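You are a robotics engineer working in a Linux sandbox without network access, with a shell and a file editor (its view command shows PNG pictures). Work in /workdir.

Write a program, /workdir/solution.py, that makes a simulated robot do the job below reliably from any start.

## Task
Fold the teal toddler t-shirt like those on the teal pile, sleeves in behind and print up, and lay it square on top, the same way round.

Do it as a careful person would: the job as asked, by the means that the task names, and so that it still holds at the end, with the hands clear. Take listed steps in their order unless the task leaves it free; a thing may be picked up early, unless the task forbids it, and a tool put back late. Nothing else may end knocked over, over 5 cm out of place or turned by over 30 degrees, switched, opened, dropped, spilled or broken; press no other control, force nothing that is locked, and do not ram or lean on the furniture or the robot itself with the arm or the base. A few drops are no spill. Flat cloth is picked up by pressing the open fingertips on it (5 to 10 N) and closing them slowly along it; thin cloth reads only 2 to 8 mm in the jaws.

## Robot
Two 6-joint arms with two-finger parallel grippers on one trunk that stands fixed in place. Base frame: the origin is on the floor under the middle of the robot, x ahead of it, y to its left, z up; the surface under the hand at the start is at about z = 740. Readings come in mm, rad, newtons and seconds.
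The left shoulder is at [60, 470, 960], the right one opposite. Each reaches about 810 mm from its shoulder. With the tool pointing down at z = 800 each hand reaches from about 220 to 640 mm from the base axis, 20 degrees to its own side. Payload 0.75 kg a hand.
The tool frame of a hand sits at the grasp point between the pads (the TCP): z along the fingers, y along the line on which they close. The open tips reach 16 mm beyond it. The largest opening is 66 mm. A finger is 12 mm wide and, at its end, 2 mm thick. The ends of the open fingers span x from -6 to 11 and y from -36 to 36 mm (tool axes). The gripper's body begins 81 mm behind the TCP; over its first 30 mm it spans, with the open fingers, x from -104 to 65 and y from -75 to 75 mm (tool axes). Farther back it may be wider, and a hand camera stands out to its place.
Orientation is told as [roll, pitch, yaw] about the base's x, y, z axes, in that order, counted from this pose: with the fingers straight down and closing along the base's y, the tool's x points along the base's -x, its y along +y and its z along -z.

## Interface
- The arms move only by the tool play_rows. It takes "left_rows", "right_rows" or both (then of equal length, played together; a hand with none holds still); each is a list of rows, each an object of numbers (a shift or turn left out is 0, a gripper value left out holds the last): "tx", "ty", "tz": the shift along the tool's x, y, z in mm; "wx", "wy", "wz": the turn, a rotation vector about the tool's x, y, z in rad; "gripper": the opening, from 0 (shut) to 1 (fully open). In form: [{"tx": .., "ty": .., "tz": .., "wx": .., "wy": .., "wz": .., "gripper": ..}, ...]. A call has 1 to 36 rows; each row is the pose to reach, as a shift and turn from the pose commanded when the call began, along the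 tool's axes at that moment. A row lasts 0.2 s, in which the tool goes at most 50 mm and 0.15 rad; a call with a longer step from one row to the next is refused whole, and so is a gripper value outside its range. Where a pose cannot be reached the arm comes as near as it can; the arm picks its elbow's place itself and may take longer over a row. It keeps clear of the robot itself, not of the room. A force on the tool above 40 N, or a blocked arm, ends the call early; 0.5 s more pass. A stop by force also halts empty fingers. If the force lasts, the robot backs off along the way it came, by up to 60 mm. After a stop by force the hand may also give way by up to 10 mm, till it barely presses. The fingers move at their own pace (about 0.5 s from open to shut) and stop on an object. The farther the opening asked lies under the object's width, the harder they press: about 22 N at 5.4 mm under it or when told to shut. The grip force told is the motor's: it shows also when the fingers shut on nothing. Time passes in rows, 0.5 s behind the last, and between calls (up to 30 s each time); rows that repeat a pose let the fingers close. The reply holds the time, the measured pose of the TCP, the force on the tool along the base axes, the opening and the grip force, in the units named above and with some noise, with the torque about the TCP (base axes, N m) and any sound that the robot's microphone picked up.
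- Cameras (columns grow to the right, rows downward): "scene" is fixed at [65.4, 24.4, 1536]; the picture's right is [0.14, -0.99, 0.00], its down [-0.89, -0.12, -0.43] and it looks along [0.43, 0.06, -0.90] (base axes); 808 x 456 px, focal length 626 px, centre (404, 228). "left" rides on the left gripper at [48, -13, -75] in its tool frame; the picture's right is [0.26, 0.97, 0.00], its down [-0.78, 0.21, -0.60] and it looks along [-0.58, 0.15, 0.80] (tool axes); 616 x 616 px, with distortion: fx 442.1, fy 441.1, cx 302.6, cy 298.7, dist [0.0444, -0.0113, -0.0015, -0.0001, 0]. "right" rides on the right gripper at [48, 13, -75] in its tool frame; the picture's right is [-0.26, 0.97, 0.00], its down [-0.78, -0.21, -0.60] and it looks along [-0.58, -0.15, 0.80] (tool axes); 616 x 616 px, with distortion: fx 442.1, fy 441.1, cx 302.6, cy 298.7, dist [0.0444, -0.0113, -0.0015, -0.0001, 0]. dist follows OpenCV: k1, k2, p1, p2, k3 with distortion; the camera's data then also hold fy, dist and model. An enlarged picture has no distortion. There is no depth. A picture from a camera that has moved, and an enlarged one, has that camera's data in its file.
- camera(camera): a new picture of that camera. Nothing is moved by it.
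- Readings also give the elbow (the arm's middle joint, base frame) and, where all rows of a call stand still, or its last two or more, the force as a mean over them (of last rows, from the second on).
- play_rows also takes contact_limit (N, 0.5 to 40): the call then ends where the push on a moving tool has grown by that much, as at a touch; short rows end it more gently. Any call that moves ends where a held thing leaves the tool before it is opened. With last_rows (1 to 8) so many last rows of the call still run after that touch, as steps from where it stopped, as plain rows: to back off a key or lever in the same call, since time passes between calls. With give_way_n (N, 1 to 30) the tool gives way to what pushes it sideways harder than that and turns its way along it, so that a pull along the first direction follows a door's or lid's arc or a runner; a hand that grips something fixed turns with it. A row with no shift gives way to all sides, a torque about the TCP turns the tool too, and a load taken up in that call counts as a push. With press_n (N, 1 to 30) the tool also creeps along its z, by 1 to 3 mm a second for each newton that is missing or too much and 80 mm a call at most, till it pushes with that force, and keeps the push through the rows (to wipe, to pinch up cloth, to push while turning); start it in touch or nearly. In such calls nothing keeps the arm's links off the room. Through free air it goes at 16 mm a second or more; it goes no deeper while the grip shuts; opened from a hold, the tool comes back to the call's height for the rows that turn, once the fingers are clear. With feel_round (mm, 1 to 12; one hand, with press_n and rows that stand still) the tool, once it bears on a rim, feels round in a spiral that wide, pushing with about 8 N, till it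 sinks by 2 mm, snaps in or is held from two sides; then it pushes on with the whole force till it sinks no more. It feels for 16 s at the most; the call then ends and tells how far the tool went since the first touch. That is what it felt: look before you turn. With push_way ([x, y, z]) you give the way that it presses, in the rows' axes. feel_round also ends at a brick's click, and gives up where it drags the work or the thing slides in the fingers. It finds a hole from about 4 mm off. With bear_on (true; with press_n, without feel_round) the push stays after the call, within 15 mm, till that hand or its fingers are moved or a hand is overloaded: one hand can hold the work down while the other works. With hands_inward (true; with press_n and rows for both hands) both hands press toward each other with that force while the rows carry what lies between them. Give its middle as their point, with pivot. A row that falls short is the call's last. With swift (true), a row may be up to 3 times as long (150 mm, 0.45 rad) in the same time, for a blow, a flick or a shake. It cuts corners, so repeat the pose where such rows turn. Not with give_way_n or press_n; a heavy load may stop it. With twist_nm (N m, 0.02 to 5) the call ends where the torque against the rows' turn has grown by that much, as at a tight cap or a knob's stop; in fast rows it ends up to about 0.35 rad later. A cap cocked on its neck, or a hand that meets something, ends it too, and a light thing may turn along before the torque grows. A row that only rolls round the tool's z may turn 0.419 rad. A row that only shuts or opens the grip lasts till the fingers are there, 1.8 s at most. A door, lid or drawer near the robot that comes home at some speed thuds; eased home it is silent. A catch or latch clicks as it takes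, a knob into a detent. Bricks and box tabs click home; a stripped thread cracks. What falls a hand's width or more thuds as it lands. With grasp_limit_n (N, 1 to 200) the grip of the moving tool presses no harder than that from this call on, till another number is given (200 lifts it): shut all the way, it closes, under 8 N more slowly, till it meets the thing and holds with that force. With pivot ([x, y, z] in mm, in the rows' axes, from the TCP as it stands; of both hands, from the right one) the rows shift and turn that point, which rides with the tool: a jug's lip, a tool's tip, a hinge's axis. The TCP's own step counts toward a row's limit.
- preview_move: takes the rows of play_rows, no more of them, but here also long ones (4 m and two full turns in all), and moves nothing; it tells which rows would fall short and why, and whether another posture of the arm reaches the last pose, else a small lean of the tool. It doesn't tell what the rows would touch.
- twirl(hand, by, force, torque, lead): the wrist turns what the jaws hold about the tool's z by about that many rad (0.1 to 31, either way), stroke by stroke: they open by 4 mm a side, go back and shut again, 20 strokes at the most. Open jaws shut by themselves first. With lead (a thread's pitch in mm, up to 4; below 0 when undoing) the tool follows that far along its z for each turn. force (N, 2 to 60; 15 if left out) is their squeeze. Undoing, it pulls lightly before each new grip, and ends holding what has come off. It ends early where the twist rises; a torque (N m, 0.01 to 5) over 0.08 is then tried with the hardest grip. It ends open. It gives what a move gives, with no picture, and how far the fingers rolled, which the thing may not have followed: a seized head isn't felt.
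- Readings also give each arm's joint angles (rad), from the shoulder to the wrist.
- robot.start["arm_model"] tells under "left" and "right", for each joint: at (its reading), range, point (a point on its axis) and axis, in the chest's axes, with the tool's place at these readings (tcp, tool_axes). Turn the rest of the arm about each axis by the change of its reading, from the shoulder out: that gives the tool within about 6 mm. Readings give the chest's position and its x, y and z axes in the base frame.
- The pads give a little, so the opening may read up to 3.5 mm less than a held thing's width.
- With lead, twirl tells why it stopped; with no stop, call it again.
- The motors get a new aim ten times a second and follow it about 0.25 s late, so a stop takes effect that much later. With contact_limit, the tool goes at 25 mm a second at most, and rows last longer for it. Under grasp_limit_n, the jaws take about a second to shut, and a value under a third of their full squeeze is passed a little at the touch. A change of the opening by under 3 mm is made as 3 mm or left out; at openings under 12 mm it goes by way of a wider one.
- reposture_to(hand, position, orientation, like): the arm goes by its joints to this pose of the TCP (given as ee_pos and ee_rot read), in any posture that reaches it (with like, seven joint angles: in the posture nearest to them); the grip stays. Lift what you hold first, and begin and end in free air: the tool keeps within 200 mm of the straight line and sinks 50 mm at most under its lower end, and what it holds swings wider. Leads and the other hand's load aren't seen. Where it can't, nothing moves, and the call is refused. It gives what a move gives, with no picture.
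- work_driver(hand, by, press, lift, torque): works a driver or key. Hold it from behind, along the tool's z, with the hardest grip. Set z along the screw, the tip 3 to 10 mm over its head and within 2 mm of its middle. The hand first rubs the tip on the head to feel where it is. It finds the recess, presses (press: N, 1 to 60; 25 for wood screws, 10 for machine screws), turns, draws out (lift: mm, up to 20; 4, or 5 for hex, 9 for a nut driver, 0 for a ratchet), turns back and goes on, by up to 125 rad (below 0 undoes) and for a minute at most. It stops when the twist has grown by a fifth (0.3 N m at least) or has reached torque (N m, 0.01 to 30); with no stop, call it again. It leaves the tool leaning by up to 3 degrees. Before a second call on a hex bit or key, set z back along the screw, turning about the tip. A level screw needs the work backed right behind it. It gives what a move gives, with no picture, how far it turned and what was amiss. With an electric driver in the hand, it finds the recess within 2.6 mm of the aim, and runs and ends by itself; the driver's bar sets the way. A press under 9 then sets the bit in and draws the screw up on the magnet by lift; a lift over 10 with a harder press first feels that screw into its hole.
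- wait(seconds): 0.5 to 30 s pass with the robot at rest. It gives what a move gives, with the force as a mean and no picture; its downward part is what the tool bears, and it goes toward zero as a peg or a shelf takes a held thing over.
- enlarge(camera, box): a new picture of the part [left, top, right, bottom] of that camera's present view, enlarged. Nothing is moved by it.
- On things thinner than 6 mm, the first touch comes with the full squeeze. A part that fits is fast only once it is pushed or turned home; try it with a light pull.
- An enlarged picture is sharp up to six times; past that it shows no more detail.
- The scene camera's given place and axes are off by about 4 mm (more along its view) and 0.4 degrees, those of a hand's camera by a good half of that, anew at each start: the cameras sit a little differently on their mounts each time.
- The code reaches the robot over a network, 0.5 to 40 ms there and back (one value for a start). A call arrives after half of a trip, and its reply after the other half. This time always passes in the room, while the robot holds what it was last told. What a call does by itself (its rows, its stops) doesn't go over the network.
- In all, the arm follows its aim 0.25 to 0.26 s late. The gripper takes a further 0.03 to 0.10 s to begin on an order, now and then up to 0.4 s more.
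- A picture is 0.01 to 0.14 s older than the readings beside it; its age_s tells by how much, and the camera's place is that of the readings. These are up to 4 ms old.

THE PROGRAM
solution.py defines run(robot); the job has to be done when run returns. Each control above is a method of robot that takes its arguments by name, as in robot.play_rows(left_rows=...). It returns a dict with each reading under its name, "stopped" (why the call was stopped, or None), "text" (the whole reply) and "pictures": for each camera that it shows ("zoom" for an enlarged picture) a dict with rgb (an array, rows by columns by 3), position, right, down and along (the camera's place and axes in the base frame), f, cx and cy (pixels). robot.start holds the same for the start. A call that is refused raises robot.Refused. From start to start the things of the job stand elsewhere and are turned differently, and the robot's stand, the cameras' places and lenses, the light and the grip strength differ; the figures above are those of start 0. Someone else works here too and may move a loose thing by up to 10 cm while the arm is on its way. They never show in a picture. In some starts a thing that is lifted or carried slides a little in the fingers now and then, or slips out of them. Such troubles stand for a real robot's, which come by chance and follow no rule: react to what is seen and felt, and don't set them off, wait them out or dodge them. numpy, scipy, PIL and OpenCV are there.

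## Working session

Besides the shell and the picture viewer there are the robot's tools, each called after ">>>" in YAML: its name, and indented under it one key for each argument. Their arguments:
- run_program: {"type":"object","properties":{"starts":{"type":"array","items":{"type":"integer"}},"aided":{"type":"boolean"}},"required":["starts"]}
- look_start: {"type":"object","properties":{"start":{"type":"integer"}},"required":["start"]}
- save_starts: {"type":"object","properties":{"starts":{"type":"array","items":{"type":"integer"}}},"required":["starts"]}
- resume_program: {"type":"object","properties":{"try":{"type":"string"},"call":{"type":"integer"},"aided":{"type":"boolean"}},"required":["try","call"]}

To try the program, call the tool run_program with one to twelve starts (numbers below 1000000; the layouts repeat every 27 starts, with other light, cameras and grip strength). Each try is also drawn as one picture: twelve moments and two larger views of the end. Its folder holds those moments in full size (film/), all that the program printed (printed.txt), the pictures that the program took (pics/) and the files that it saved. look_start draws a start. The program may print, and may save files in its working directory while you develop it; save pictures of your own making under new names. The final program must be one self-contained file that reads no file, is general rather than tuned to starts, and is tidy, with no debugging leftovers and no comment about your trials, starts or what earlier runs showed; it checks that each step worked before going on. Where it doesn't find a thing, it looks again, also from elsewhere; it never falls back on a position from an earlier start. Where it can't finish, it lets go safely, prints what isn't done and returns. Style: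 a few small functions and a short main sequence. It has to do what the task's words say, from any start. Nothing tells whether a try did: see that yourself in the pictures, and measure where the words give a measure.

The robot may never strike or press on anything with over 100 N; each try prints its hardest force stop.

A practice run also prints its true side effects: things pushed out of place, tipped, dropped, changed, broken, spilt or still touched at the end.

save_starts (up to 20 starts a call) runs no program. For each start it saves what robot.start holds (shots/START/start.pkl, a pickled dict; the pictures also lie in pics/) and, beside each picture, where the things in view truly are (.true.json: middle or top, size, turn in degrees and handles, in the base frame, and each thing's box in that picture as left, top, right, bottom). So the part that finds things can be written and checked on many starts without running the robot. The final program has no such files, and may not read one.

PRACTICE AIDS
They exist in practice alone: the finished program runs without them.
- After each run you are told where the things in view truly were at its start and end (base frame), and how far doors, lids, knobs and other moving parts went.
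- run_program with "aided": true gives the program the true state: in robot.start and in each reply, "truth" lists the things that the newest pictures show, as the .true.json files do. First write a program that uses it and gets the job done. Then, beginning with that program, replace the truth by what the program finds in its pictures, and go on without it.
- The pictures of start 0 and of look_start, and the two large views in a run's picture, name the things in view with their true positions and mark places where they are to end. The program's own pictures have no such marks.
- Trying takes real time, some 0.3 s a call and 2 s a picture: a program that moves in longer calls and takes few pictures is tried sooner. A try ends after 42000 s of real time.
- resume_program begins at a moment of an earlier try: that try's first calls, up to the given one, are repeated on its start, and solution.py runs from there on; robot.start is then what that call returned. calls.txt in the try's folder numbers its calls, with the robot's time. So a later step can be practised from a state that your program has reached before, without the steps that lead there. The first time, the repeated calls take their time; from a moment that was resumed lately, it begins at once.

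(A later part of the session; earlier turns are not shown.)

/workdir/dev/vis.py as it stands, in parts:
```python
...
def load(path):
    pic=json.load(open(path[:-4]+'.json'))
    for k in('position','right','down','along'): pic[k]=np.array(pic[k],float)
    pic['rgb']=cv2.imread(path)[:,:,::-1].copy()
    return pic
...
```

View /workdir/m.png

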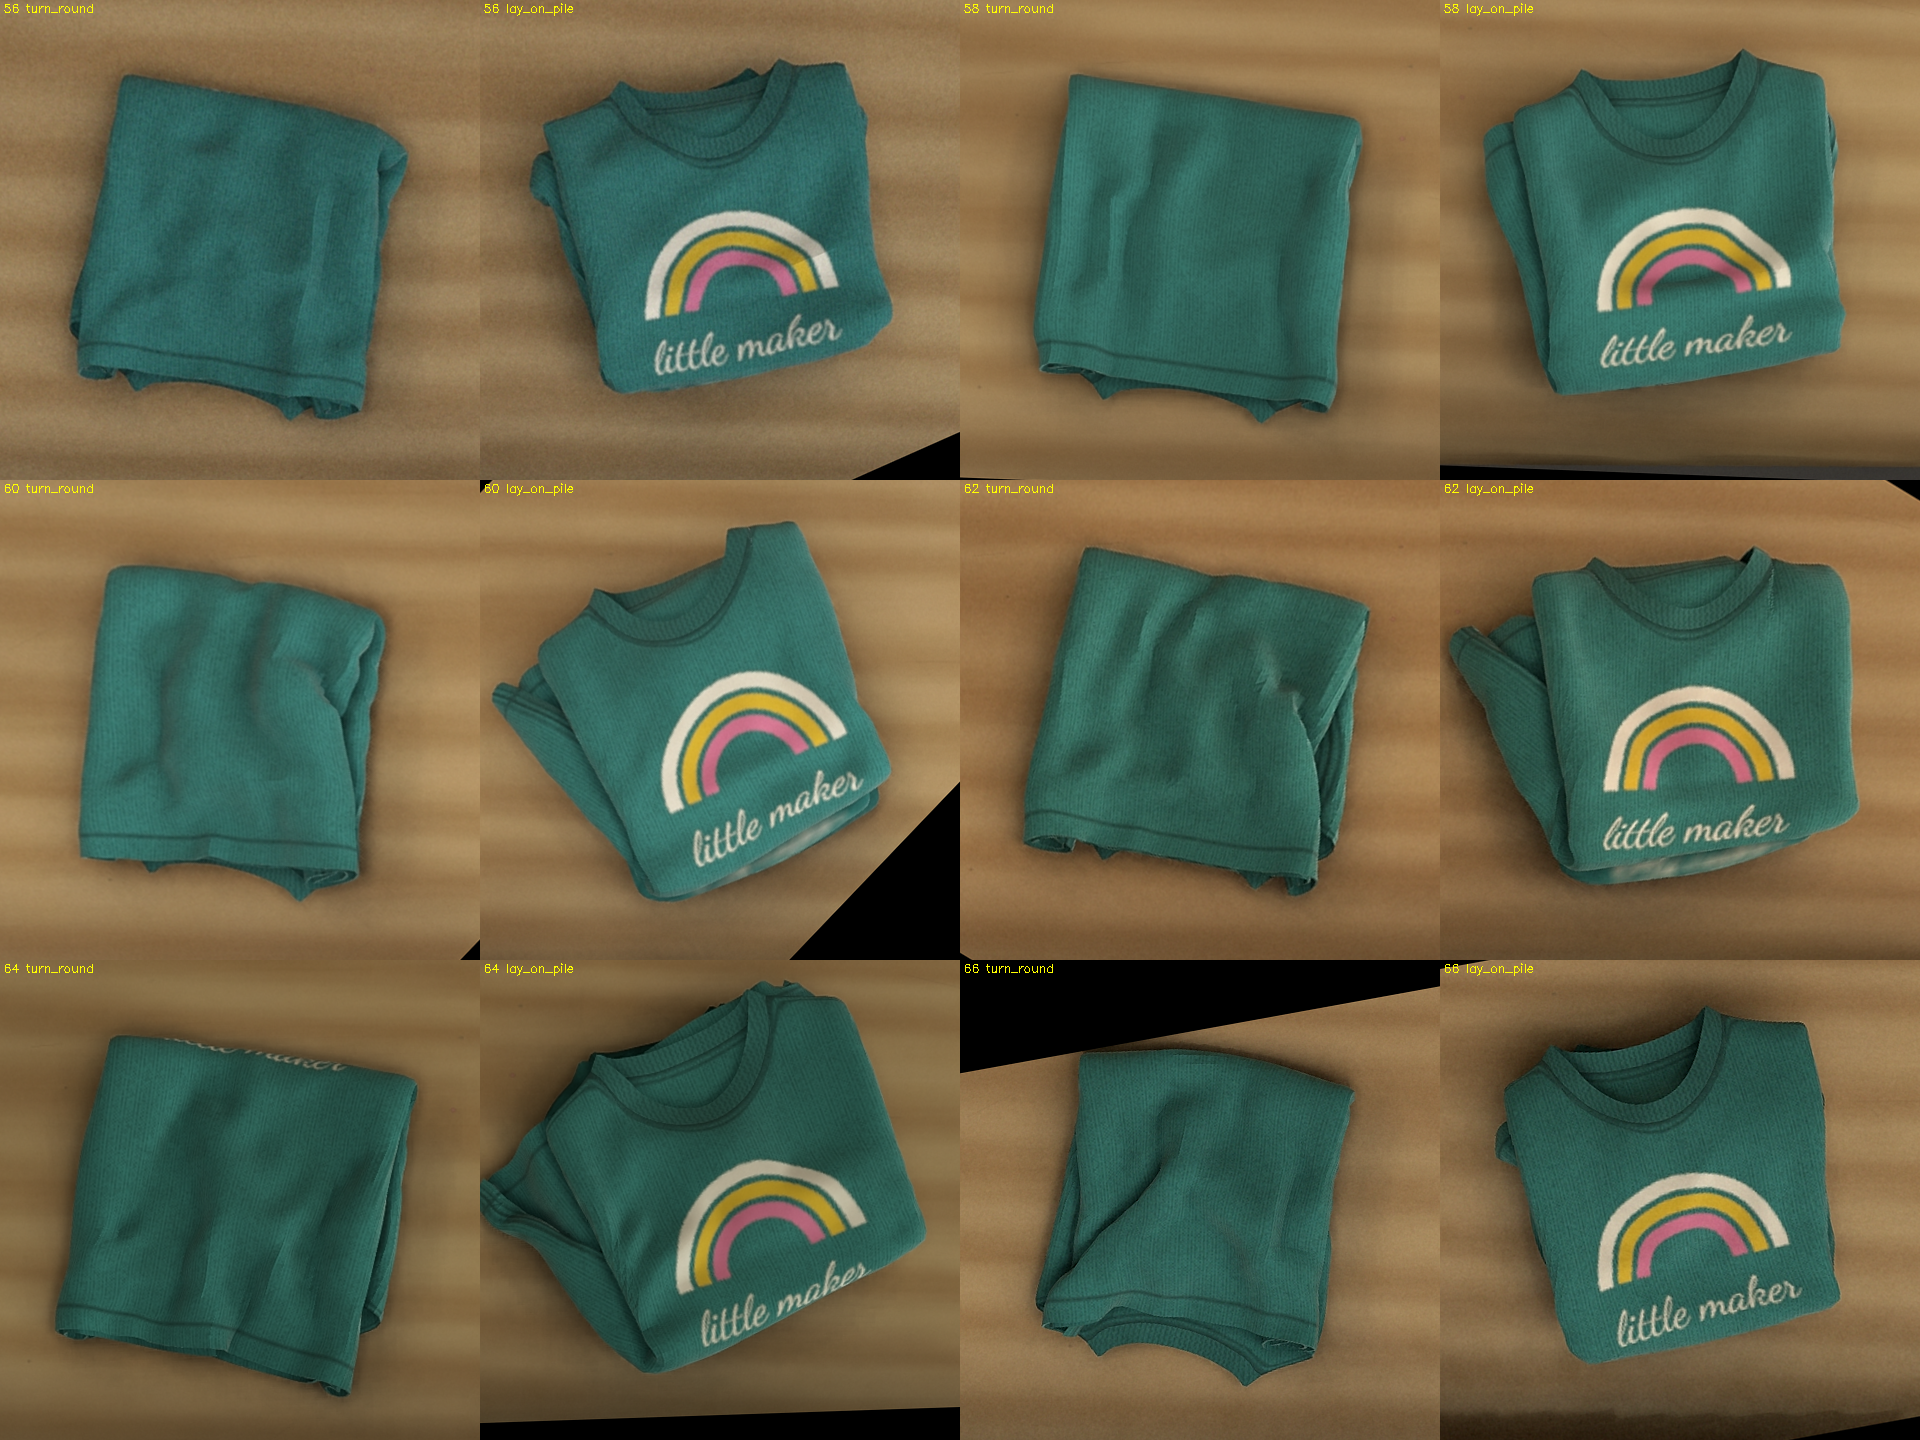

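```bash
cd /workdir; cat > dev/a1.py <<'EOF'
import sys,glob,pickle,os,re,numpy as np
np.set_printoptions(precision=0,suppress=True,linewidth=200)
def L(run,pat,k=-1):
    f=sorted(glob.glob(f'{run}/{pat}.pkl'))
    return pickle.load(open(f[k],'rb')) if f else None
def T(r): return [t for t in r['truth'] if 'toddler' in t['name']][0]
for run in sorted(glob.glob(f'/workdir/runs/{sys.argv[1]}_start*'),key=lambda s:int(s.split('start')[-1])):
    a=L(run,'*_s_fold_in_half.see',0); b=L(run,'*_s_fold_in_half'); c=L(run,'fold_in_half')
    if not c: continue
    t=T(a); C=np.array(t['own_corners']); n=np.array(t['neck']); o=C[:2].mean(0); d=(n-o)[:2]; d/=np.linalg.norm(d); R=np.array([[d[0],d[1],0],[-d[1],d[0],0],[0,0,1]])
    o[2]=740
    f=lambda p:(np.array(p)-o)@R.T
    print(run[-7:],'yaw',round(np.degrees(np.arctan2(d[1],d[0]))),'o',o[:2])
    for nm,r in(('before',a),('raised',b),('after',c)):
        t=T(r); print('  ',nm,*[f(p) for p in t['own_corners']],'n',f(t['neck']),*( ['R',f(r['right_ee_pos']),'L',f(r['left_ee_pos'])] if nm=='raised' else []))
print(t)
EOF
python3 dev/a1.py 026; python3 dev/g.py 026 all '*_s_fold_in_half' 4 480 220
```

```text
start56 yaw -1 o [284.   7.]
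   before [ -3. -74.   6.] [ 3. 74.  7.] [281. -34.  12.] [299.  28.  22.] n [372.   0.   2.]
   raised [ 26. -77. 207.] [ 29.  76. 199.] [190. -40.  12.] [202.  25.  21.] n [280.  -0.   2.] R [ 28. -81. 214.] L [ 30.  85. 207.]
   after [286. -73.  19.] [291.  63.  12.] [194. -39.  12.] [209.  25.  19.] n [284.  -1.   2.]
start57 yaw -2 o [287.   2.]
   before [ -3. -77.   7.] [ 3. 77.  7.] [286.  -7.  16.] [293.  36.  19.] n [375.   0.   2.]
   raised [ 28. -83. 202.] [ 26.  73. 211.] [182. -10.  16.] [190.  33.  19.] n [273.  -2.   2.] R [ 29. -83. 210.] L [ 29.  87. 214.]
   after [284. -76.  17.] [288.  74.  12.] [190. -10.  13.] [196.  33.   9.] n [278.   1.   2.]
start58 yaw 7 o [282. -22.]
   before [  7. -69.   6.] [-7. 69.  7.] [286. -24.  15.] [298.  34.  18.] n [373.   0.   2.]
   raised [ 32. -67. 200.] [ 29.  76. 202.] [201. -28.  15.] [210.  30.  18.] n [287.   2.   2.] R [ 34. -87. 212.] L [ 32.  80. 210.]
   after [293. -52.  12.] [285.  82.  16.] [205. -28.  15.] [213.  31.  15.] n [289.   4.   2.]
start59 yaw -5 o [286.  20.]
   before [ -2. -71.   7.] [ 2. 71.  7.] [286.  -6.  17.] [296.  27.  28.] n [373.   0.   2.]
   raised [ 33. -78. 195.] [ 32.  73. 199.] [199. -17.  16.] [207.  17.  27.] n [288.  -7.   2.] R [ 32. -83. 210.] L [ 31.  81. 211.]
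   after [297. -65.   9.] [292.  67.  14.] [207. -18.  15.] [219.  17.  23.] n [294.  -7.   2.]
start60 yaw -7 o [285.  30.]
   before [ -4. -70.   7.] [ 4. 70.  6.] [293. -24.  19.] [291.  34.  17.] n [375.   0.   2.]
   raised [ 33. -72. 200.] [ 32.  70. 204.] [203. -22.  19.] [202.  35.  17.] n [286.   1.   2.] R [ 35. -77. 209.] L [ 33.  78. 211.]
   after [293. -68.  14.] [288.  69.  24.] [211. -21.  18.] [214.  37.  10.] n [292.   1.   2.]
start61 yaw 7 o [288. -32.]
   before [  8. -73.   7.] [-8. 73. 13.] [289. -16.  14.] [299.  42.  22.] n [374.  -0.   2.]
   raised [ 30. -78. 203.] [ 32.  81. 208.] [198. -24.  13.] [206.  35.  22.] n [285.  -4.   2.] R [ 32. -82. 212.] L [ 32.  86. 207.]
   after [292. -70.  18.] [299.  87.   2.] [203. -23.  13.] [219.  36.  13.] n [289.  -6.   2.]
start62 yaw -11 o [286.  33.]
   before [  7. -71.   6.] [-7. 71.  9.] [286.  -8.  15.] [305.  42.  13.] n [378.  -0.   2.]
   raised [ 30. -70. 201.] [ 26.  76. 213.] [185.  -4.  15.] [202.  46.  12.] n [276.   8.   2.] R [ 32. -81. 209.] L [ 27.  85. 214.]
   after [295. -62.  20.] [292.  81.  10.] [195.  -4.  14.] [209.  47.  10.] n [283.  12.   2.]
start63 yaw -14 o [296.  38.]
   before [  6. -66.   7.] [-6. 66.  7.] [293. -12.  19.] [319.  20.  11.] n [370.  -0.   2.]
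   raised [ 26. -70. 202.] [ 26.  71. 196.] [203. -24.  19.] [227.  10.  10.] n [281.  -7.   2.] R [ 30. -79. 211.] L [ 25.  79. 210.]
   after [284. -62.  24.] [296.  71.  19.] [218. -24.  18.] [247.   8.   8.] n [296. -15.   2.]
start64 yaw 9 o [278. -26.]
   before [  9. -83.   7.] [-9. 83. 15.] [287.  -2.  19.] [305.  32.  17.] n [377.  -0.   2.]
   raised [ 33. -84. 202.] [ 32.  95. 221.] [183.   0.  19.] [198.  36.  17.] n [274.  10.   2.] R [ 34. -83. 211.] L [ 35.  91. 211.]
   after [288. -91.  16.] [306.  80.   7.] [188.  -1.  18.] [203.  36.  13.] n [277.  11.   2.]
start65 yaw 0 o [287.  -2.]
   before [  4. -66.   7.] [-4. 66.  7.] [289. -31.  16.] [297.  28.  23.] n [373.  -0.   2.]
   raised [ 32. -62. 202.] [ 31.  66. 202.] [203. -35.  16.] [208.  25.  23.] n [288.  -1.   2.] R [ 34. -82. 213.] L [ 33.  79. 210.]
   after [293. -52.  18.] [298.  65.  12.] [208. -35.  15.] [214.  27.  19.] n [292.  -1.   2.]
start66 yaw 13 o [290. -34.]
   before [ -7. -74.   7.] [ 7. 74.  6.] [293. -33.  12.] [302.  25.  14.] n [370.   0.   2.]
   raised [ 29. -84. 195.] [ 34.  73. 196.] [210. -30.  12.] [224.  26.  14.] n [292.  -6.   2.] R [ 31. -83. 210.] L [ 36.  80. 210.]
   after [289. -78.  21.] [285.  62.  25.] [224. -30.  12.] [237.  28.  11.] n [301.  -5.   2.]
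start67 yaw -1 o [287.  -4.]
   before [ -3. -74.   7.] [ 3. 74.  6.] [297. -26.  20.] [303.  30.  16.] n [372.   0.   2.]
   raised [ 29. -82. 205.] [ 29.  71. 199.] [209. -34.  20.] [213.  24.  16.] n [284.  -6.   2.] R [ 31. -78. 211.] L [ 29.  83. 210.]
   after [290. -69.  18.] [287.  56.  28.] [219. -34.  18.] [223.  23.  13.] n [292.  -7.   2.]
{'name': 'teal toddler t-shirt', 'centre': [484.0, -12.0, 752.0], 'corners': [[408.0, 81.0, 751.0], [405.0, -100.0, 754.0], [582.0, -93.0, 755.0], [574.0, 72.0, 744.0]], 'top_z': 781.0, 'own_corners': [[576.0, -77.0, 758.0], [575.0, 48.0, 768.0], [506.0, -41.0, 758.0], [510.0, 16.0, 753.0]], 'lies_open': 0.28, 'neck': [579.0, -15.0, 742.0]}
```

View /workdir/m.png

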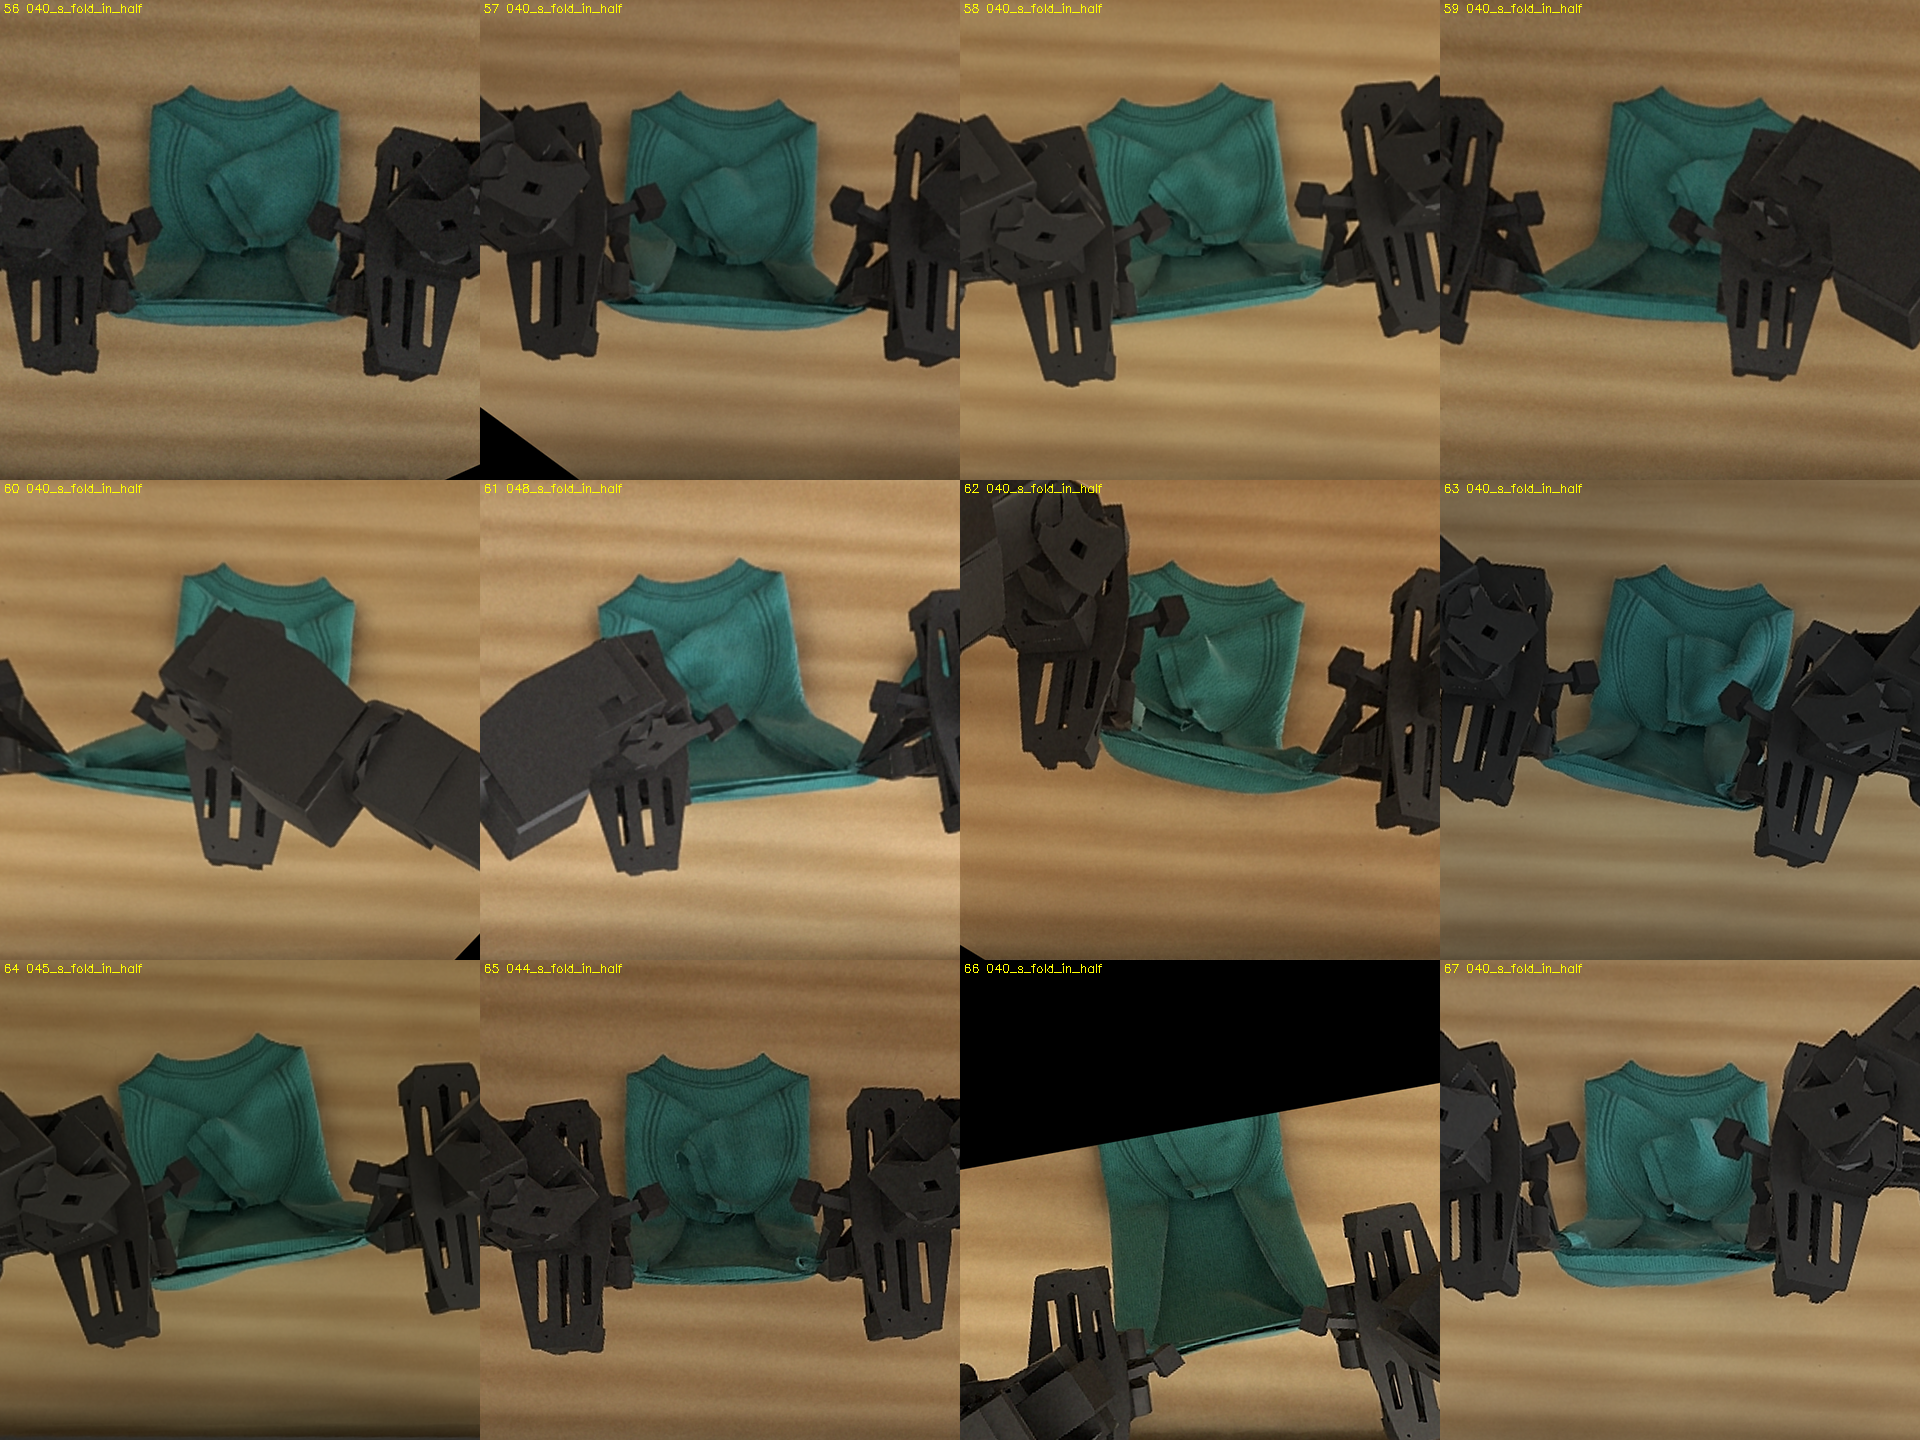

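```bash
cd /workdir; python3 dev/g.py 026 all '*_s_fold_in_half.see:0' 4 480 220
```

```text
(no output)
```

View /workdir/m.png

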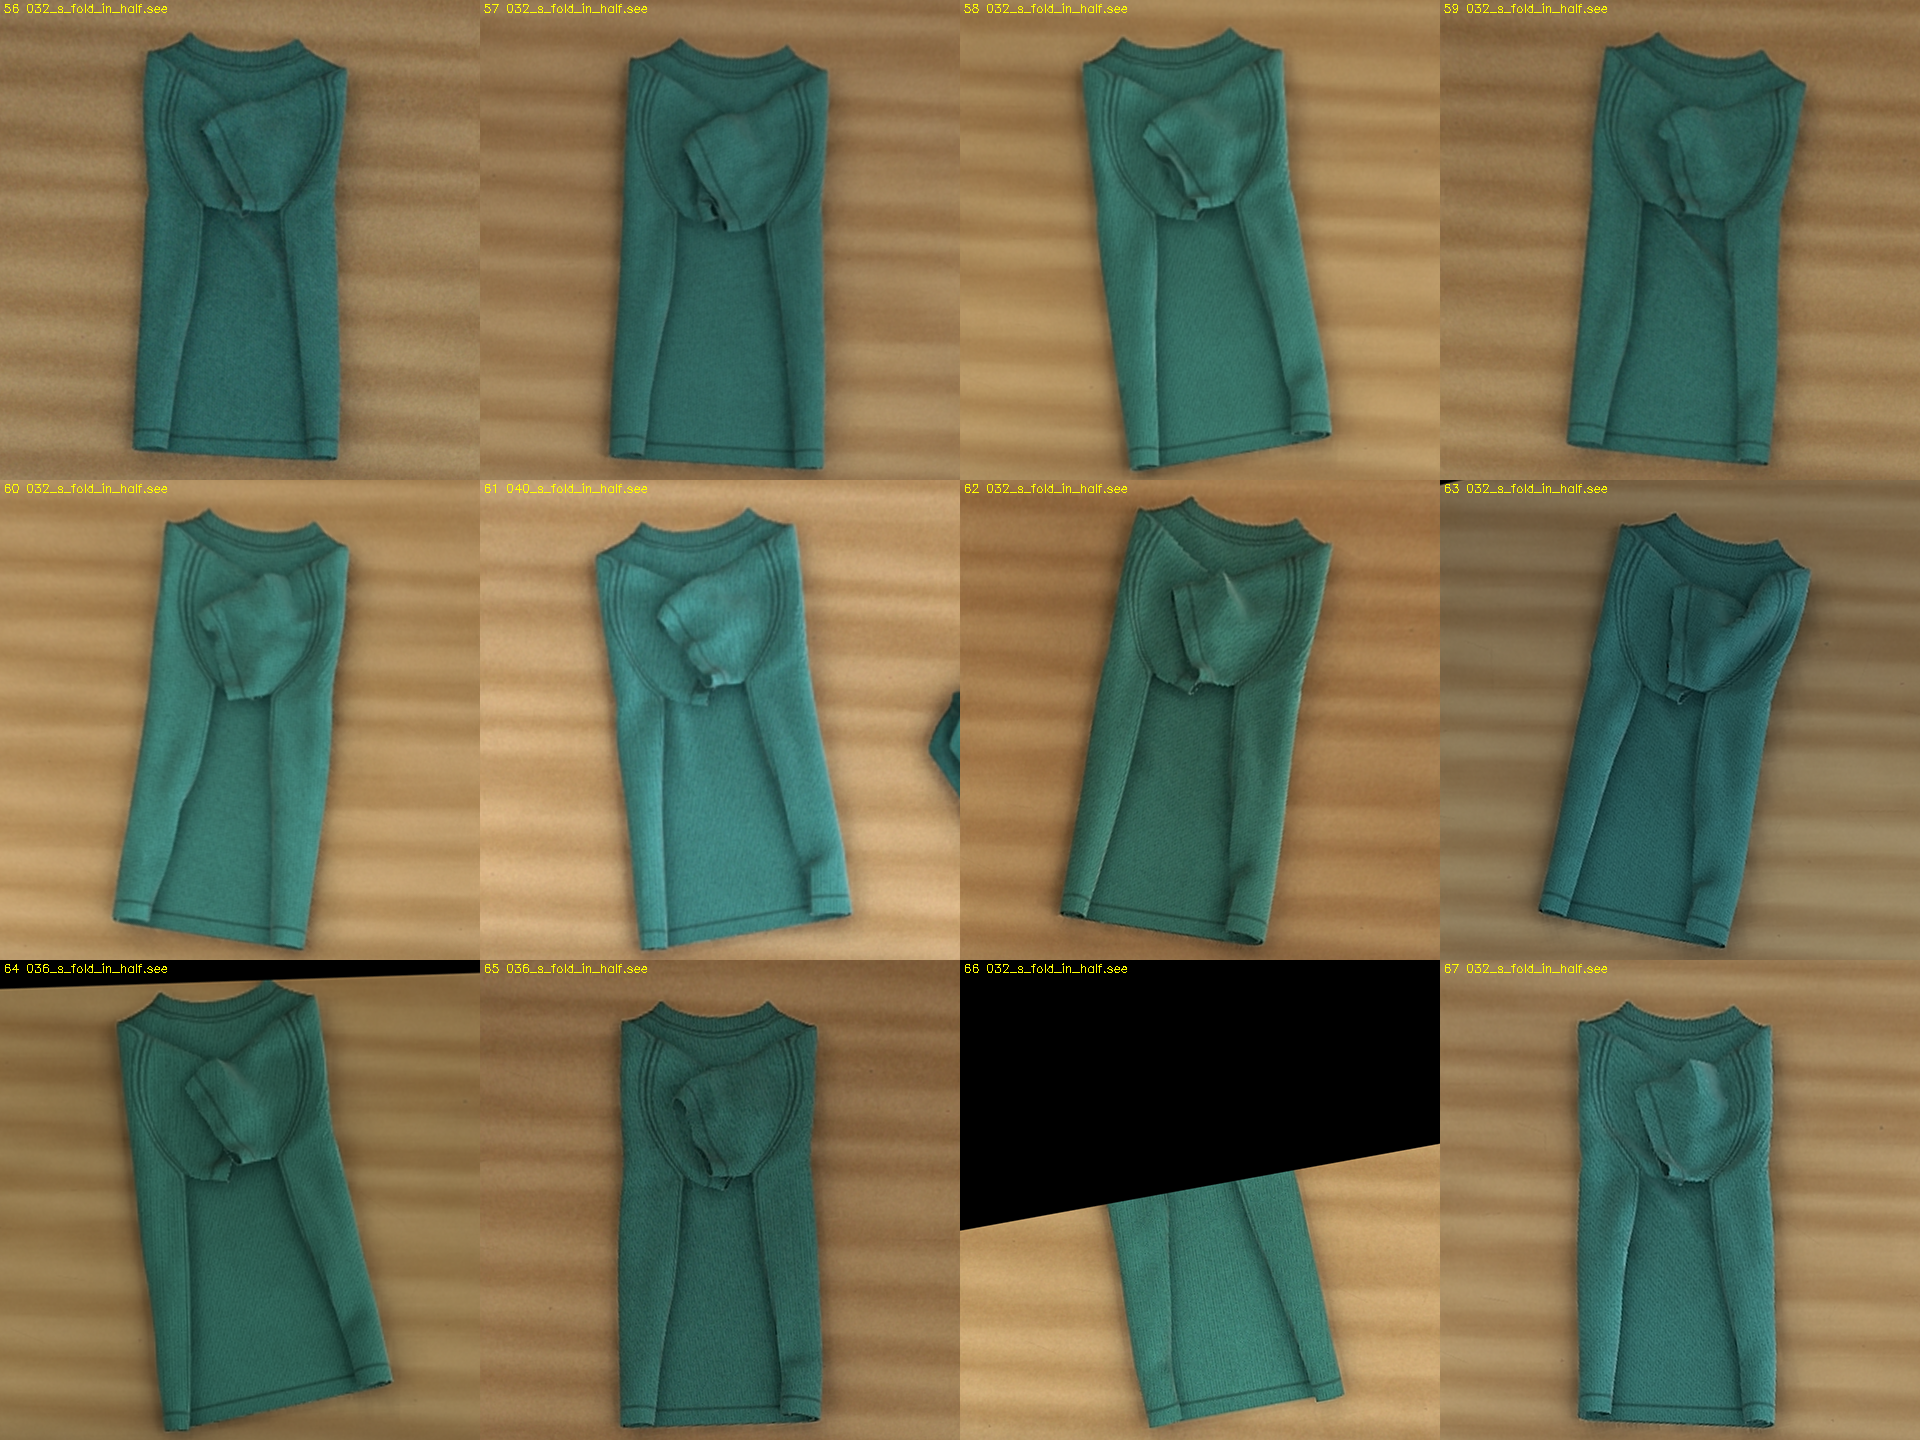

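```bash
cd /workdir; cat dev/dry2.py; cat dev/kin.py | head -80; grep -n "TROUBLE\|short\|reach" runs/026_start63/log.txt | grep -v "pic scene" | head -20
```

```text
import sys; sys.path.insert(0,'/workdir/dev')
from kin import Check
exec(open('/workdir/dev/clean.py').read())
import pickle
L={0:(236,116,-8,377,-301,-14),1:(228,58,2,320,-409,-4),2:(249,50,-2,424,-363,11),3:(230,-40,-4,339,-520,29),4:(237,18,3,357,-430,-2),5:(234,72,-6,454,-430,9),6:(210,6,-9,439,-407,28),7:(260,71,18,421,-275,32),8:(218,102,-11,368,-359,4),9:(248,148,-22,463,-377,20),10:(252,-24,20,440,-383,16),11:(232,106,3,446,-387,-6),12:(214,-91,11,394,-474,-3),13:(255,14,0,333,-415,15),
 20:(260,5,-22,470,-520,-20),21:(260,75,22,340,-270,-20),22:(262,-140,22,470,-500,32),23:(255,220,-22,400,-290,0)}
def where():
    f=sys._getframe(2); n=[]
    while f:
        c=f.f_code.co_name
        if c not in('attempt','run','move','play','fold_and_stack') and c[0]!='<': n.append(c)
        f=f.f_back
    return '.'.join(n[::-1])
class R:
    Refused=KeyError
    def __init__(s,k): s.start=pickle.load(open(f'/workdir/shots/{k%14}/start.pkl','rb'))
def play(s,plan):
    w=where(); S.t+=.5+.2*len(plan); S.n+=1
    for ways in plan:
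        for h,q in ways.items():
            r=row(s.aim[h],q); assert np.linalg.norm([r['tx'],r['ty'],r['tz']])<50 and np.linalg.norm([r['wx'],r['wy'],r['wz']])<.15
        s.aim.update(ways); [S.c.note(h+' lean',-np.degrees(np.arccos(-a.axes[2,2]))+40,f'{S.n}{w}') for h,a in ways.items()]; S.c.row({h:(a.tip,a.axes) for h,a in s.aim.items()},f'{S.n}{w}')
Arms.play=play; Arms.picture=lambda s,c:None; Arms.lag=lambda s,h:np.array([0,0,-10. if s.aim[h].tip[2]<748 else 0])
Arms.pressing=lambda s,h:12; check_held=lambda *a:None; edge_shift=lambda *a:np.zeros(3); edge_offset=lambda *a:0
class Plan:
    def __init__(s,*a): pass
    def rim(s): pass
def find(p,shape,e,*a):
    if shape in(PILE,FULL_PILE) if 0 else shape.name.startswith('pile'):
        if not S.p: e=Frame(S.l[3:5],S.l[5]); S.p=1
    elif not S.s: e=Frame(S.l[:2],S.l[2]); S.s=1
    return Found(e,np.ones(2),None,np.tile(e.at(-40,0)[:2],(999,1)))
class S: pass
for a in sys.argv[1:]: exec(a)
for k,l in L.items():
    S.l=l; S.t=S.n=S.p=S.s=0; S.c=Check(); run(R(k))
    print(k,round(S.t),{k:v for k,v in S.c.worst.items() if v[0]<(15 if 'table' in k or 'plate' in k else 14 if 'q5min' in k else 2 if 'q2' in k else 4.7)})
import numpy as np
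SH={'left':np.array([60,470,960.]),'right':np.array([60,-470,960.])}
def joints(h,tip,R):
    """az, q2, q3, q4, q5, q6 (deg) on the start's branch"""
    w=tip-216*R[:,2]-SH[h]; az=np.arctan2(w[1],w[0]); r=np.hypot(w[0],w[1]); d=np.hypot(r,w[2])
    c=(306**2+d*d-300**2)/(2*306*d)
    if c>1: return None
    up=np.arctan2(r,w[2])-np.arccos(c); e=np.array([np.cos(az),np.sin(az),0]); z=np.array([0,0,1.])
    E=306*(np.sin(up)*e+np.cos(up)*z); f=(w-E)/300; a=np.cross(z,e); dn=np.cross(a,f)
    t=R[:,2]; q5=np.arccos(t@f); q4=np.arctan2(t@a,t@dn)
    a2=np.cross(f,t); a2/=np.linalg.norm(a2)
    q6=np.arctan2(np.cross(a2,R[:,1])@t,a2@R[:,1])
    return np.degrees([az,up-0.196,np.arccos(np.clip(E@f/306,-1,1)),q4,q5,q6])
BODY=np.array([[x,y,z] for x in(-104,-50,0,65) for y in(-75,0,75) for z in(-97,-127)]+[[85,y,-95] for y in(-30,30)]+[[x,y,-160] for x in(-104,40) for y in(-40,40)]+[[0,y,0] for y in(-36,36)],float)
class Check:
    def __init__(s): s.worst={}; s.prev={}
    def note(s,k,v,tag):
        if k not in s.worst or v<s.worst[k][0]: s.worst[k]=(round(float(v),1),tag)
    def row(s,P,tag):
        for h,(p,R) in P.items():
            q=joints(h,p,R)
            if q is None: s.note(h+' reach',-99,tag); continue
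            s.note(h+' q2',70-q[1],tag); s.note(h+' q5',126-q[4],tag); s.note(h+' q5min',q[4],tag)
            if h in s.prev: q[5]+=360*np.round((s.prev[h][5]-q[5])/360)
            s.note(h+' roll',175-abs(q[5]),tag); s.prev[h]=q
            B=p+BODY@R.T; s.note(h+' plate',np.max([B[:,0]-180,B[:,2]-850],0).min(),tag); s.note(h+' table',B[:-2,2].min()-740,tag)
        A,B=[p+BODY@R.T for p,R in P.values()]; n=P['left'][0]-P['right'][0]; n[2]=0; n/=np.linalg.norm(n)
        s.note('hands',(A@n).min()-(B@n).max(),tag)
if __name__=='__main__':
    import pickle; from scipy.spatial.transform import Rotation as Rot
    for s in(0,1):
      st=pickle.load(open(f'/workdir/shots/{s}/start.pkl','rb'))
      for h in SH:
        R=Rot.from_euler('xyz',st[h+'_ee_rot']).as_matrix()@np.diag([-1,1,-1]); print(joints(h,np.array(st[h+'_ee_pos'])+16*R[:,2],R).round(1),np.degrees(st[h+'_joint angles']).round(1))
64:TROUBLE turn_round.slide.park a place is out of reach
66:TROUBLE let_go.park a place is out of reach
68:TROUBLE let_go.park a place is out of reach
89:    raise Trouble(self.reading["stopped"] or "a place is out of reach")
90:<run_path>.Trouble: a place is out of reach
```

```bash
cd /workdir; python3 dev/g.py 026 63 'fold_in_half,turn_round,*_l_fold_in_half.pinch.edge_shift,*_r_fold_in_half.pinch.edge_shift,*_l_lay*edge_shift,*_r_lay*edge_shift' 3 500 150
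```

```text
(no output)
```

View /workdir/m.png

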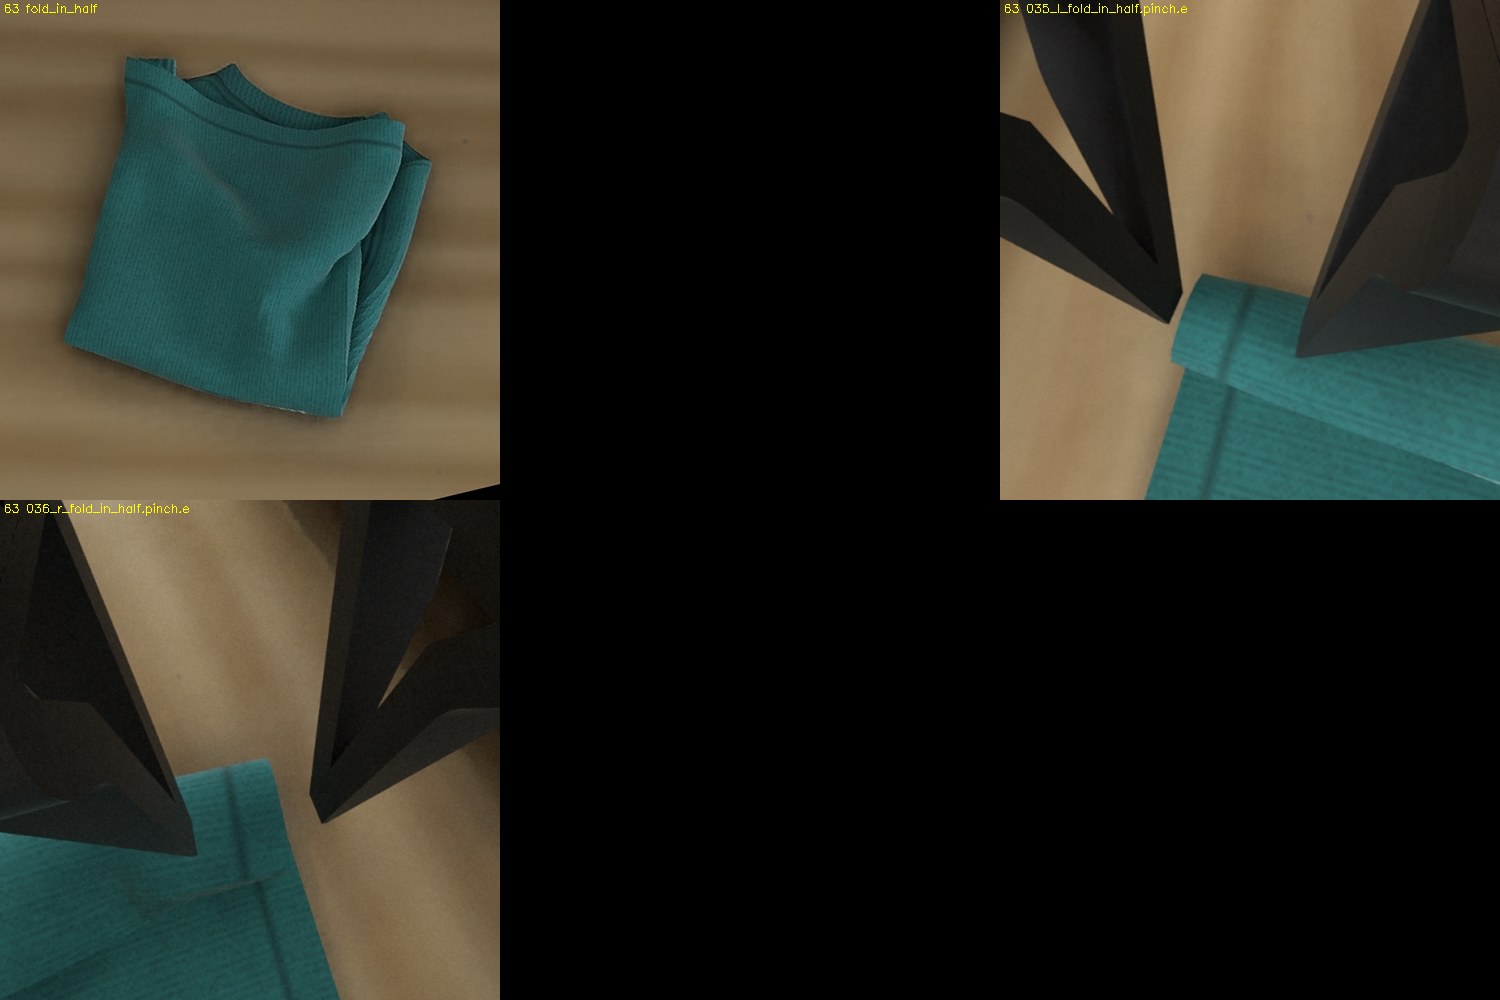

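```bash
cd /workdir; ls runs/026_start63/film; sed -n 55,70p runs/026_start63/log.txt | cut -c1-260; python3 -c "
import cv2,glob
f=sorted(glob.glob('runs/026_start63/film/*'))
for x in f: print(x,cv2.imread(x).shape if x.endswith(('png','jpg')) else '')"
```

```text
00_0s.png
01_3s.png
02_13s.png
03_19s.png
04_29s.png
05_34s.png
06_50s.png
07_51s.png
08_60s.png
09_69s.png
10_80s.png
11_87s.png
#40 pic scene fold_in_half teal t:[419.0, -1.0, 798.0],None c=[[304.0, -36.0, 942.0], [338.0, 101.0, 936.0]] n=[567.0, -36.0, 742.0] folded:[463.0, -377.0, 770.0],-70.0 folded:[466.0, -366.0, 750.0],-73.0
#41 t=64.4 fold_in_half L [566  56 762] e=[ 2 -2  5] F=[ 4 -4  5] g=4.6/26 R [536 -89 762] e=[-1  4  3] F=[-18 -11   4] g=3.6/26  
#42 t=66.2 fold_in_half L [592  56 820] e=[ -3   2 -17] F=[-13   8  -2] g=21.6/0 R [ 559 -100  820] e=[ -7   0 -27] F=[ 1  2 -5] g=21.6/0  
#44 pic scene fold_in_half.see teal t:[489.0, -11.0, 752.0],None c=[[557.0, -90.0, 764.0], [600.0, 37.0, 759.0]] n=[579.0, -47.0, 742.0] folded:[463.0, -377.0, 770.0],-70.0 folded:[466.0, -366.0, 750.0],-73.0
   find folded shirt [1. 1.] exp [491.  -4.] -12 -> [494. -10.] -16.1 size [177. 181.]
#46 pic scene turn_round.see teal t:[489.0, -11.0, 752.0],None c=[[557.0, -90.0, 764.0], [600.0, 37.0, 759.0]] n=[579.0, -47.0, 742.0] folded:[463.0, -377.0, 770.0],-70.0 folded:[466.0, -366.0, 750.0],-73.0
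   find folded shirt [1. 1.] exp [494. -10.] -16 -> [494. -10.] -16.4 size [177. 181.]
#47 t=73.2 turn_round.slide L [494 -10 730] e=[ 9 -7 31] F=[ 11 -12  20] g=65.9/0  
#48 t=79.5 turn_round.slide L [360 122 830] e=[ -1   6 -18] F=[-2  1 -8] g=65.9/0  
TROUBLE turn_round.slide.park a place is out of reach
#50 t=84.1 let_go L [351 255 890] e=[-3  3 -3] F=[ 2 -1 -7] g=30.0/0 R [ 342 -399  945] e=[0 0 0] F=[ 6  1 -2] g=30.4/0  
TROUBLE let_go.park a place is out of reach
#52 t=86.6 let_go L [347 259 890] e=[ 0 -1  0] F=[ 2 -1 -7] g=30.0/0 R [ 342 -399  946] e=[0 0 0] F=[9 2 0] g=30.4/0  
TROUBLE let_go.park a place is out of reach
Proxy(robot))
         ~~~~^^^^^^^^^^^^^^^
runs/026_start63/film/00_0s.png (400, 640, 3)
runs/026_start63/film/01_3s.png (400, 640, 3)
runs/026_start63/film/02_13s.png (400, 640, 3)
runs/026_start63/film/03_19s.png (400, 640, 3)
runs/026_start63/film/04_29s.png (400, 640, 3)
runs/026_start63/film/05_34s.png (400, 640, 3)
runs/026_start63/film/06_50s.png (400, 640, 3)
runs/026_start63/film/07_51s.png (400, 640, 3)
runs/026_start63/film/08_60s.png (400, 640, 3)
runs/026_start63/film/09_69s.png (400, 640, 3)
runs/026_start63/film/10_80s.png (400, 640, 3)
runs/026_start63/film/11_87s.png (400, 640, 3)
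```

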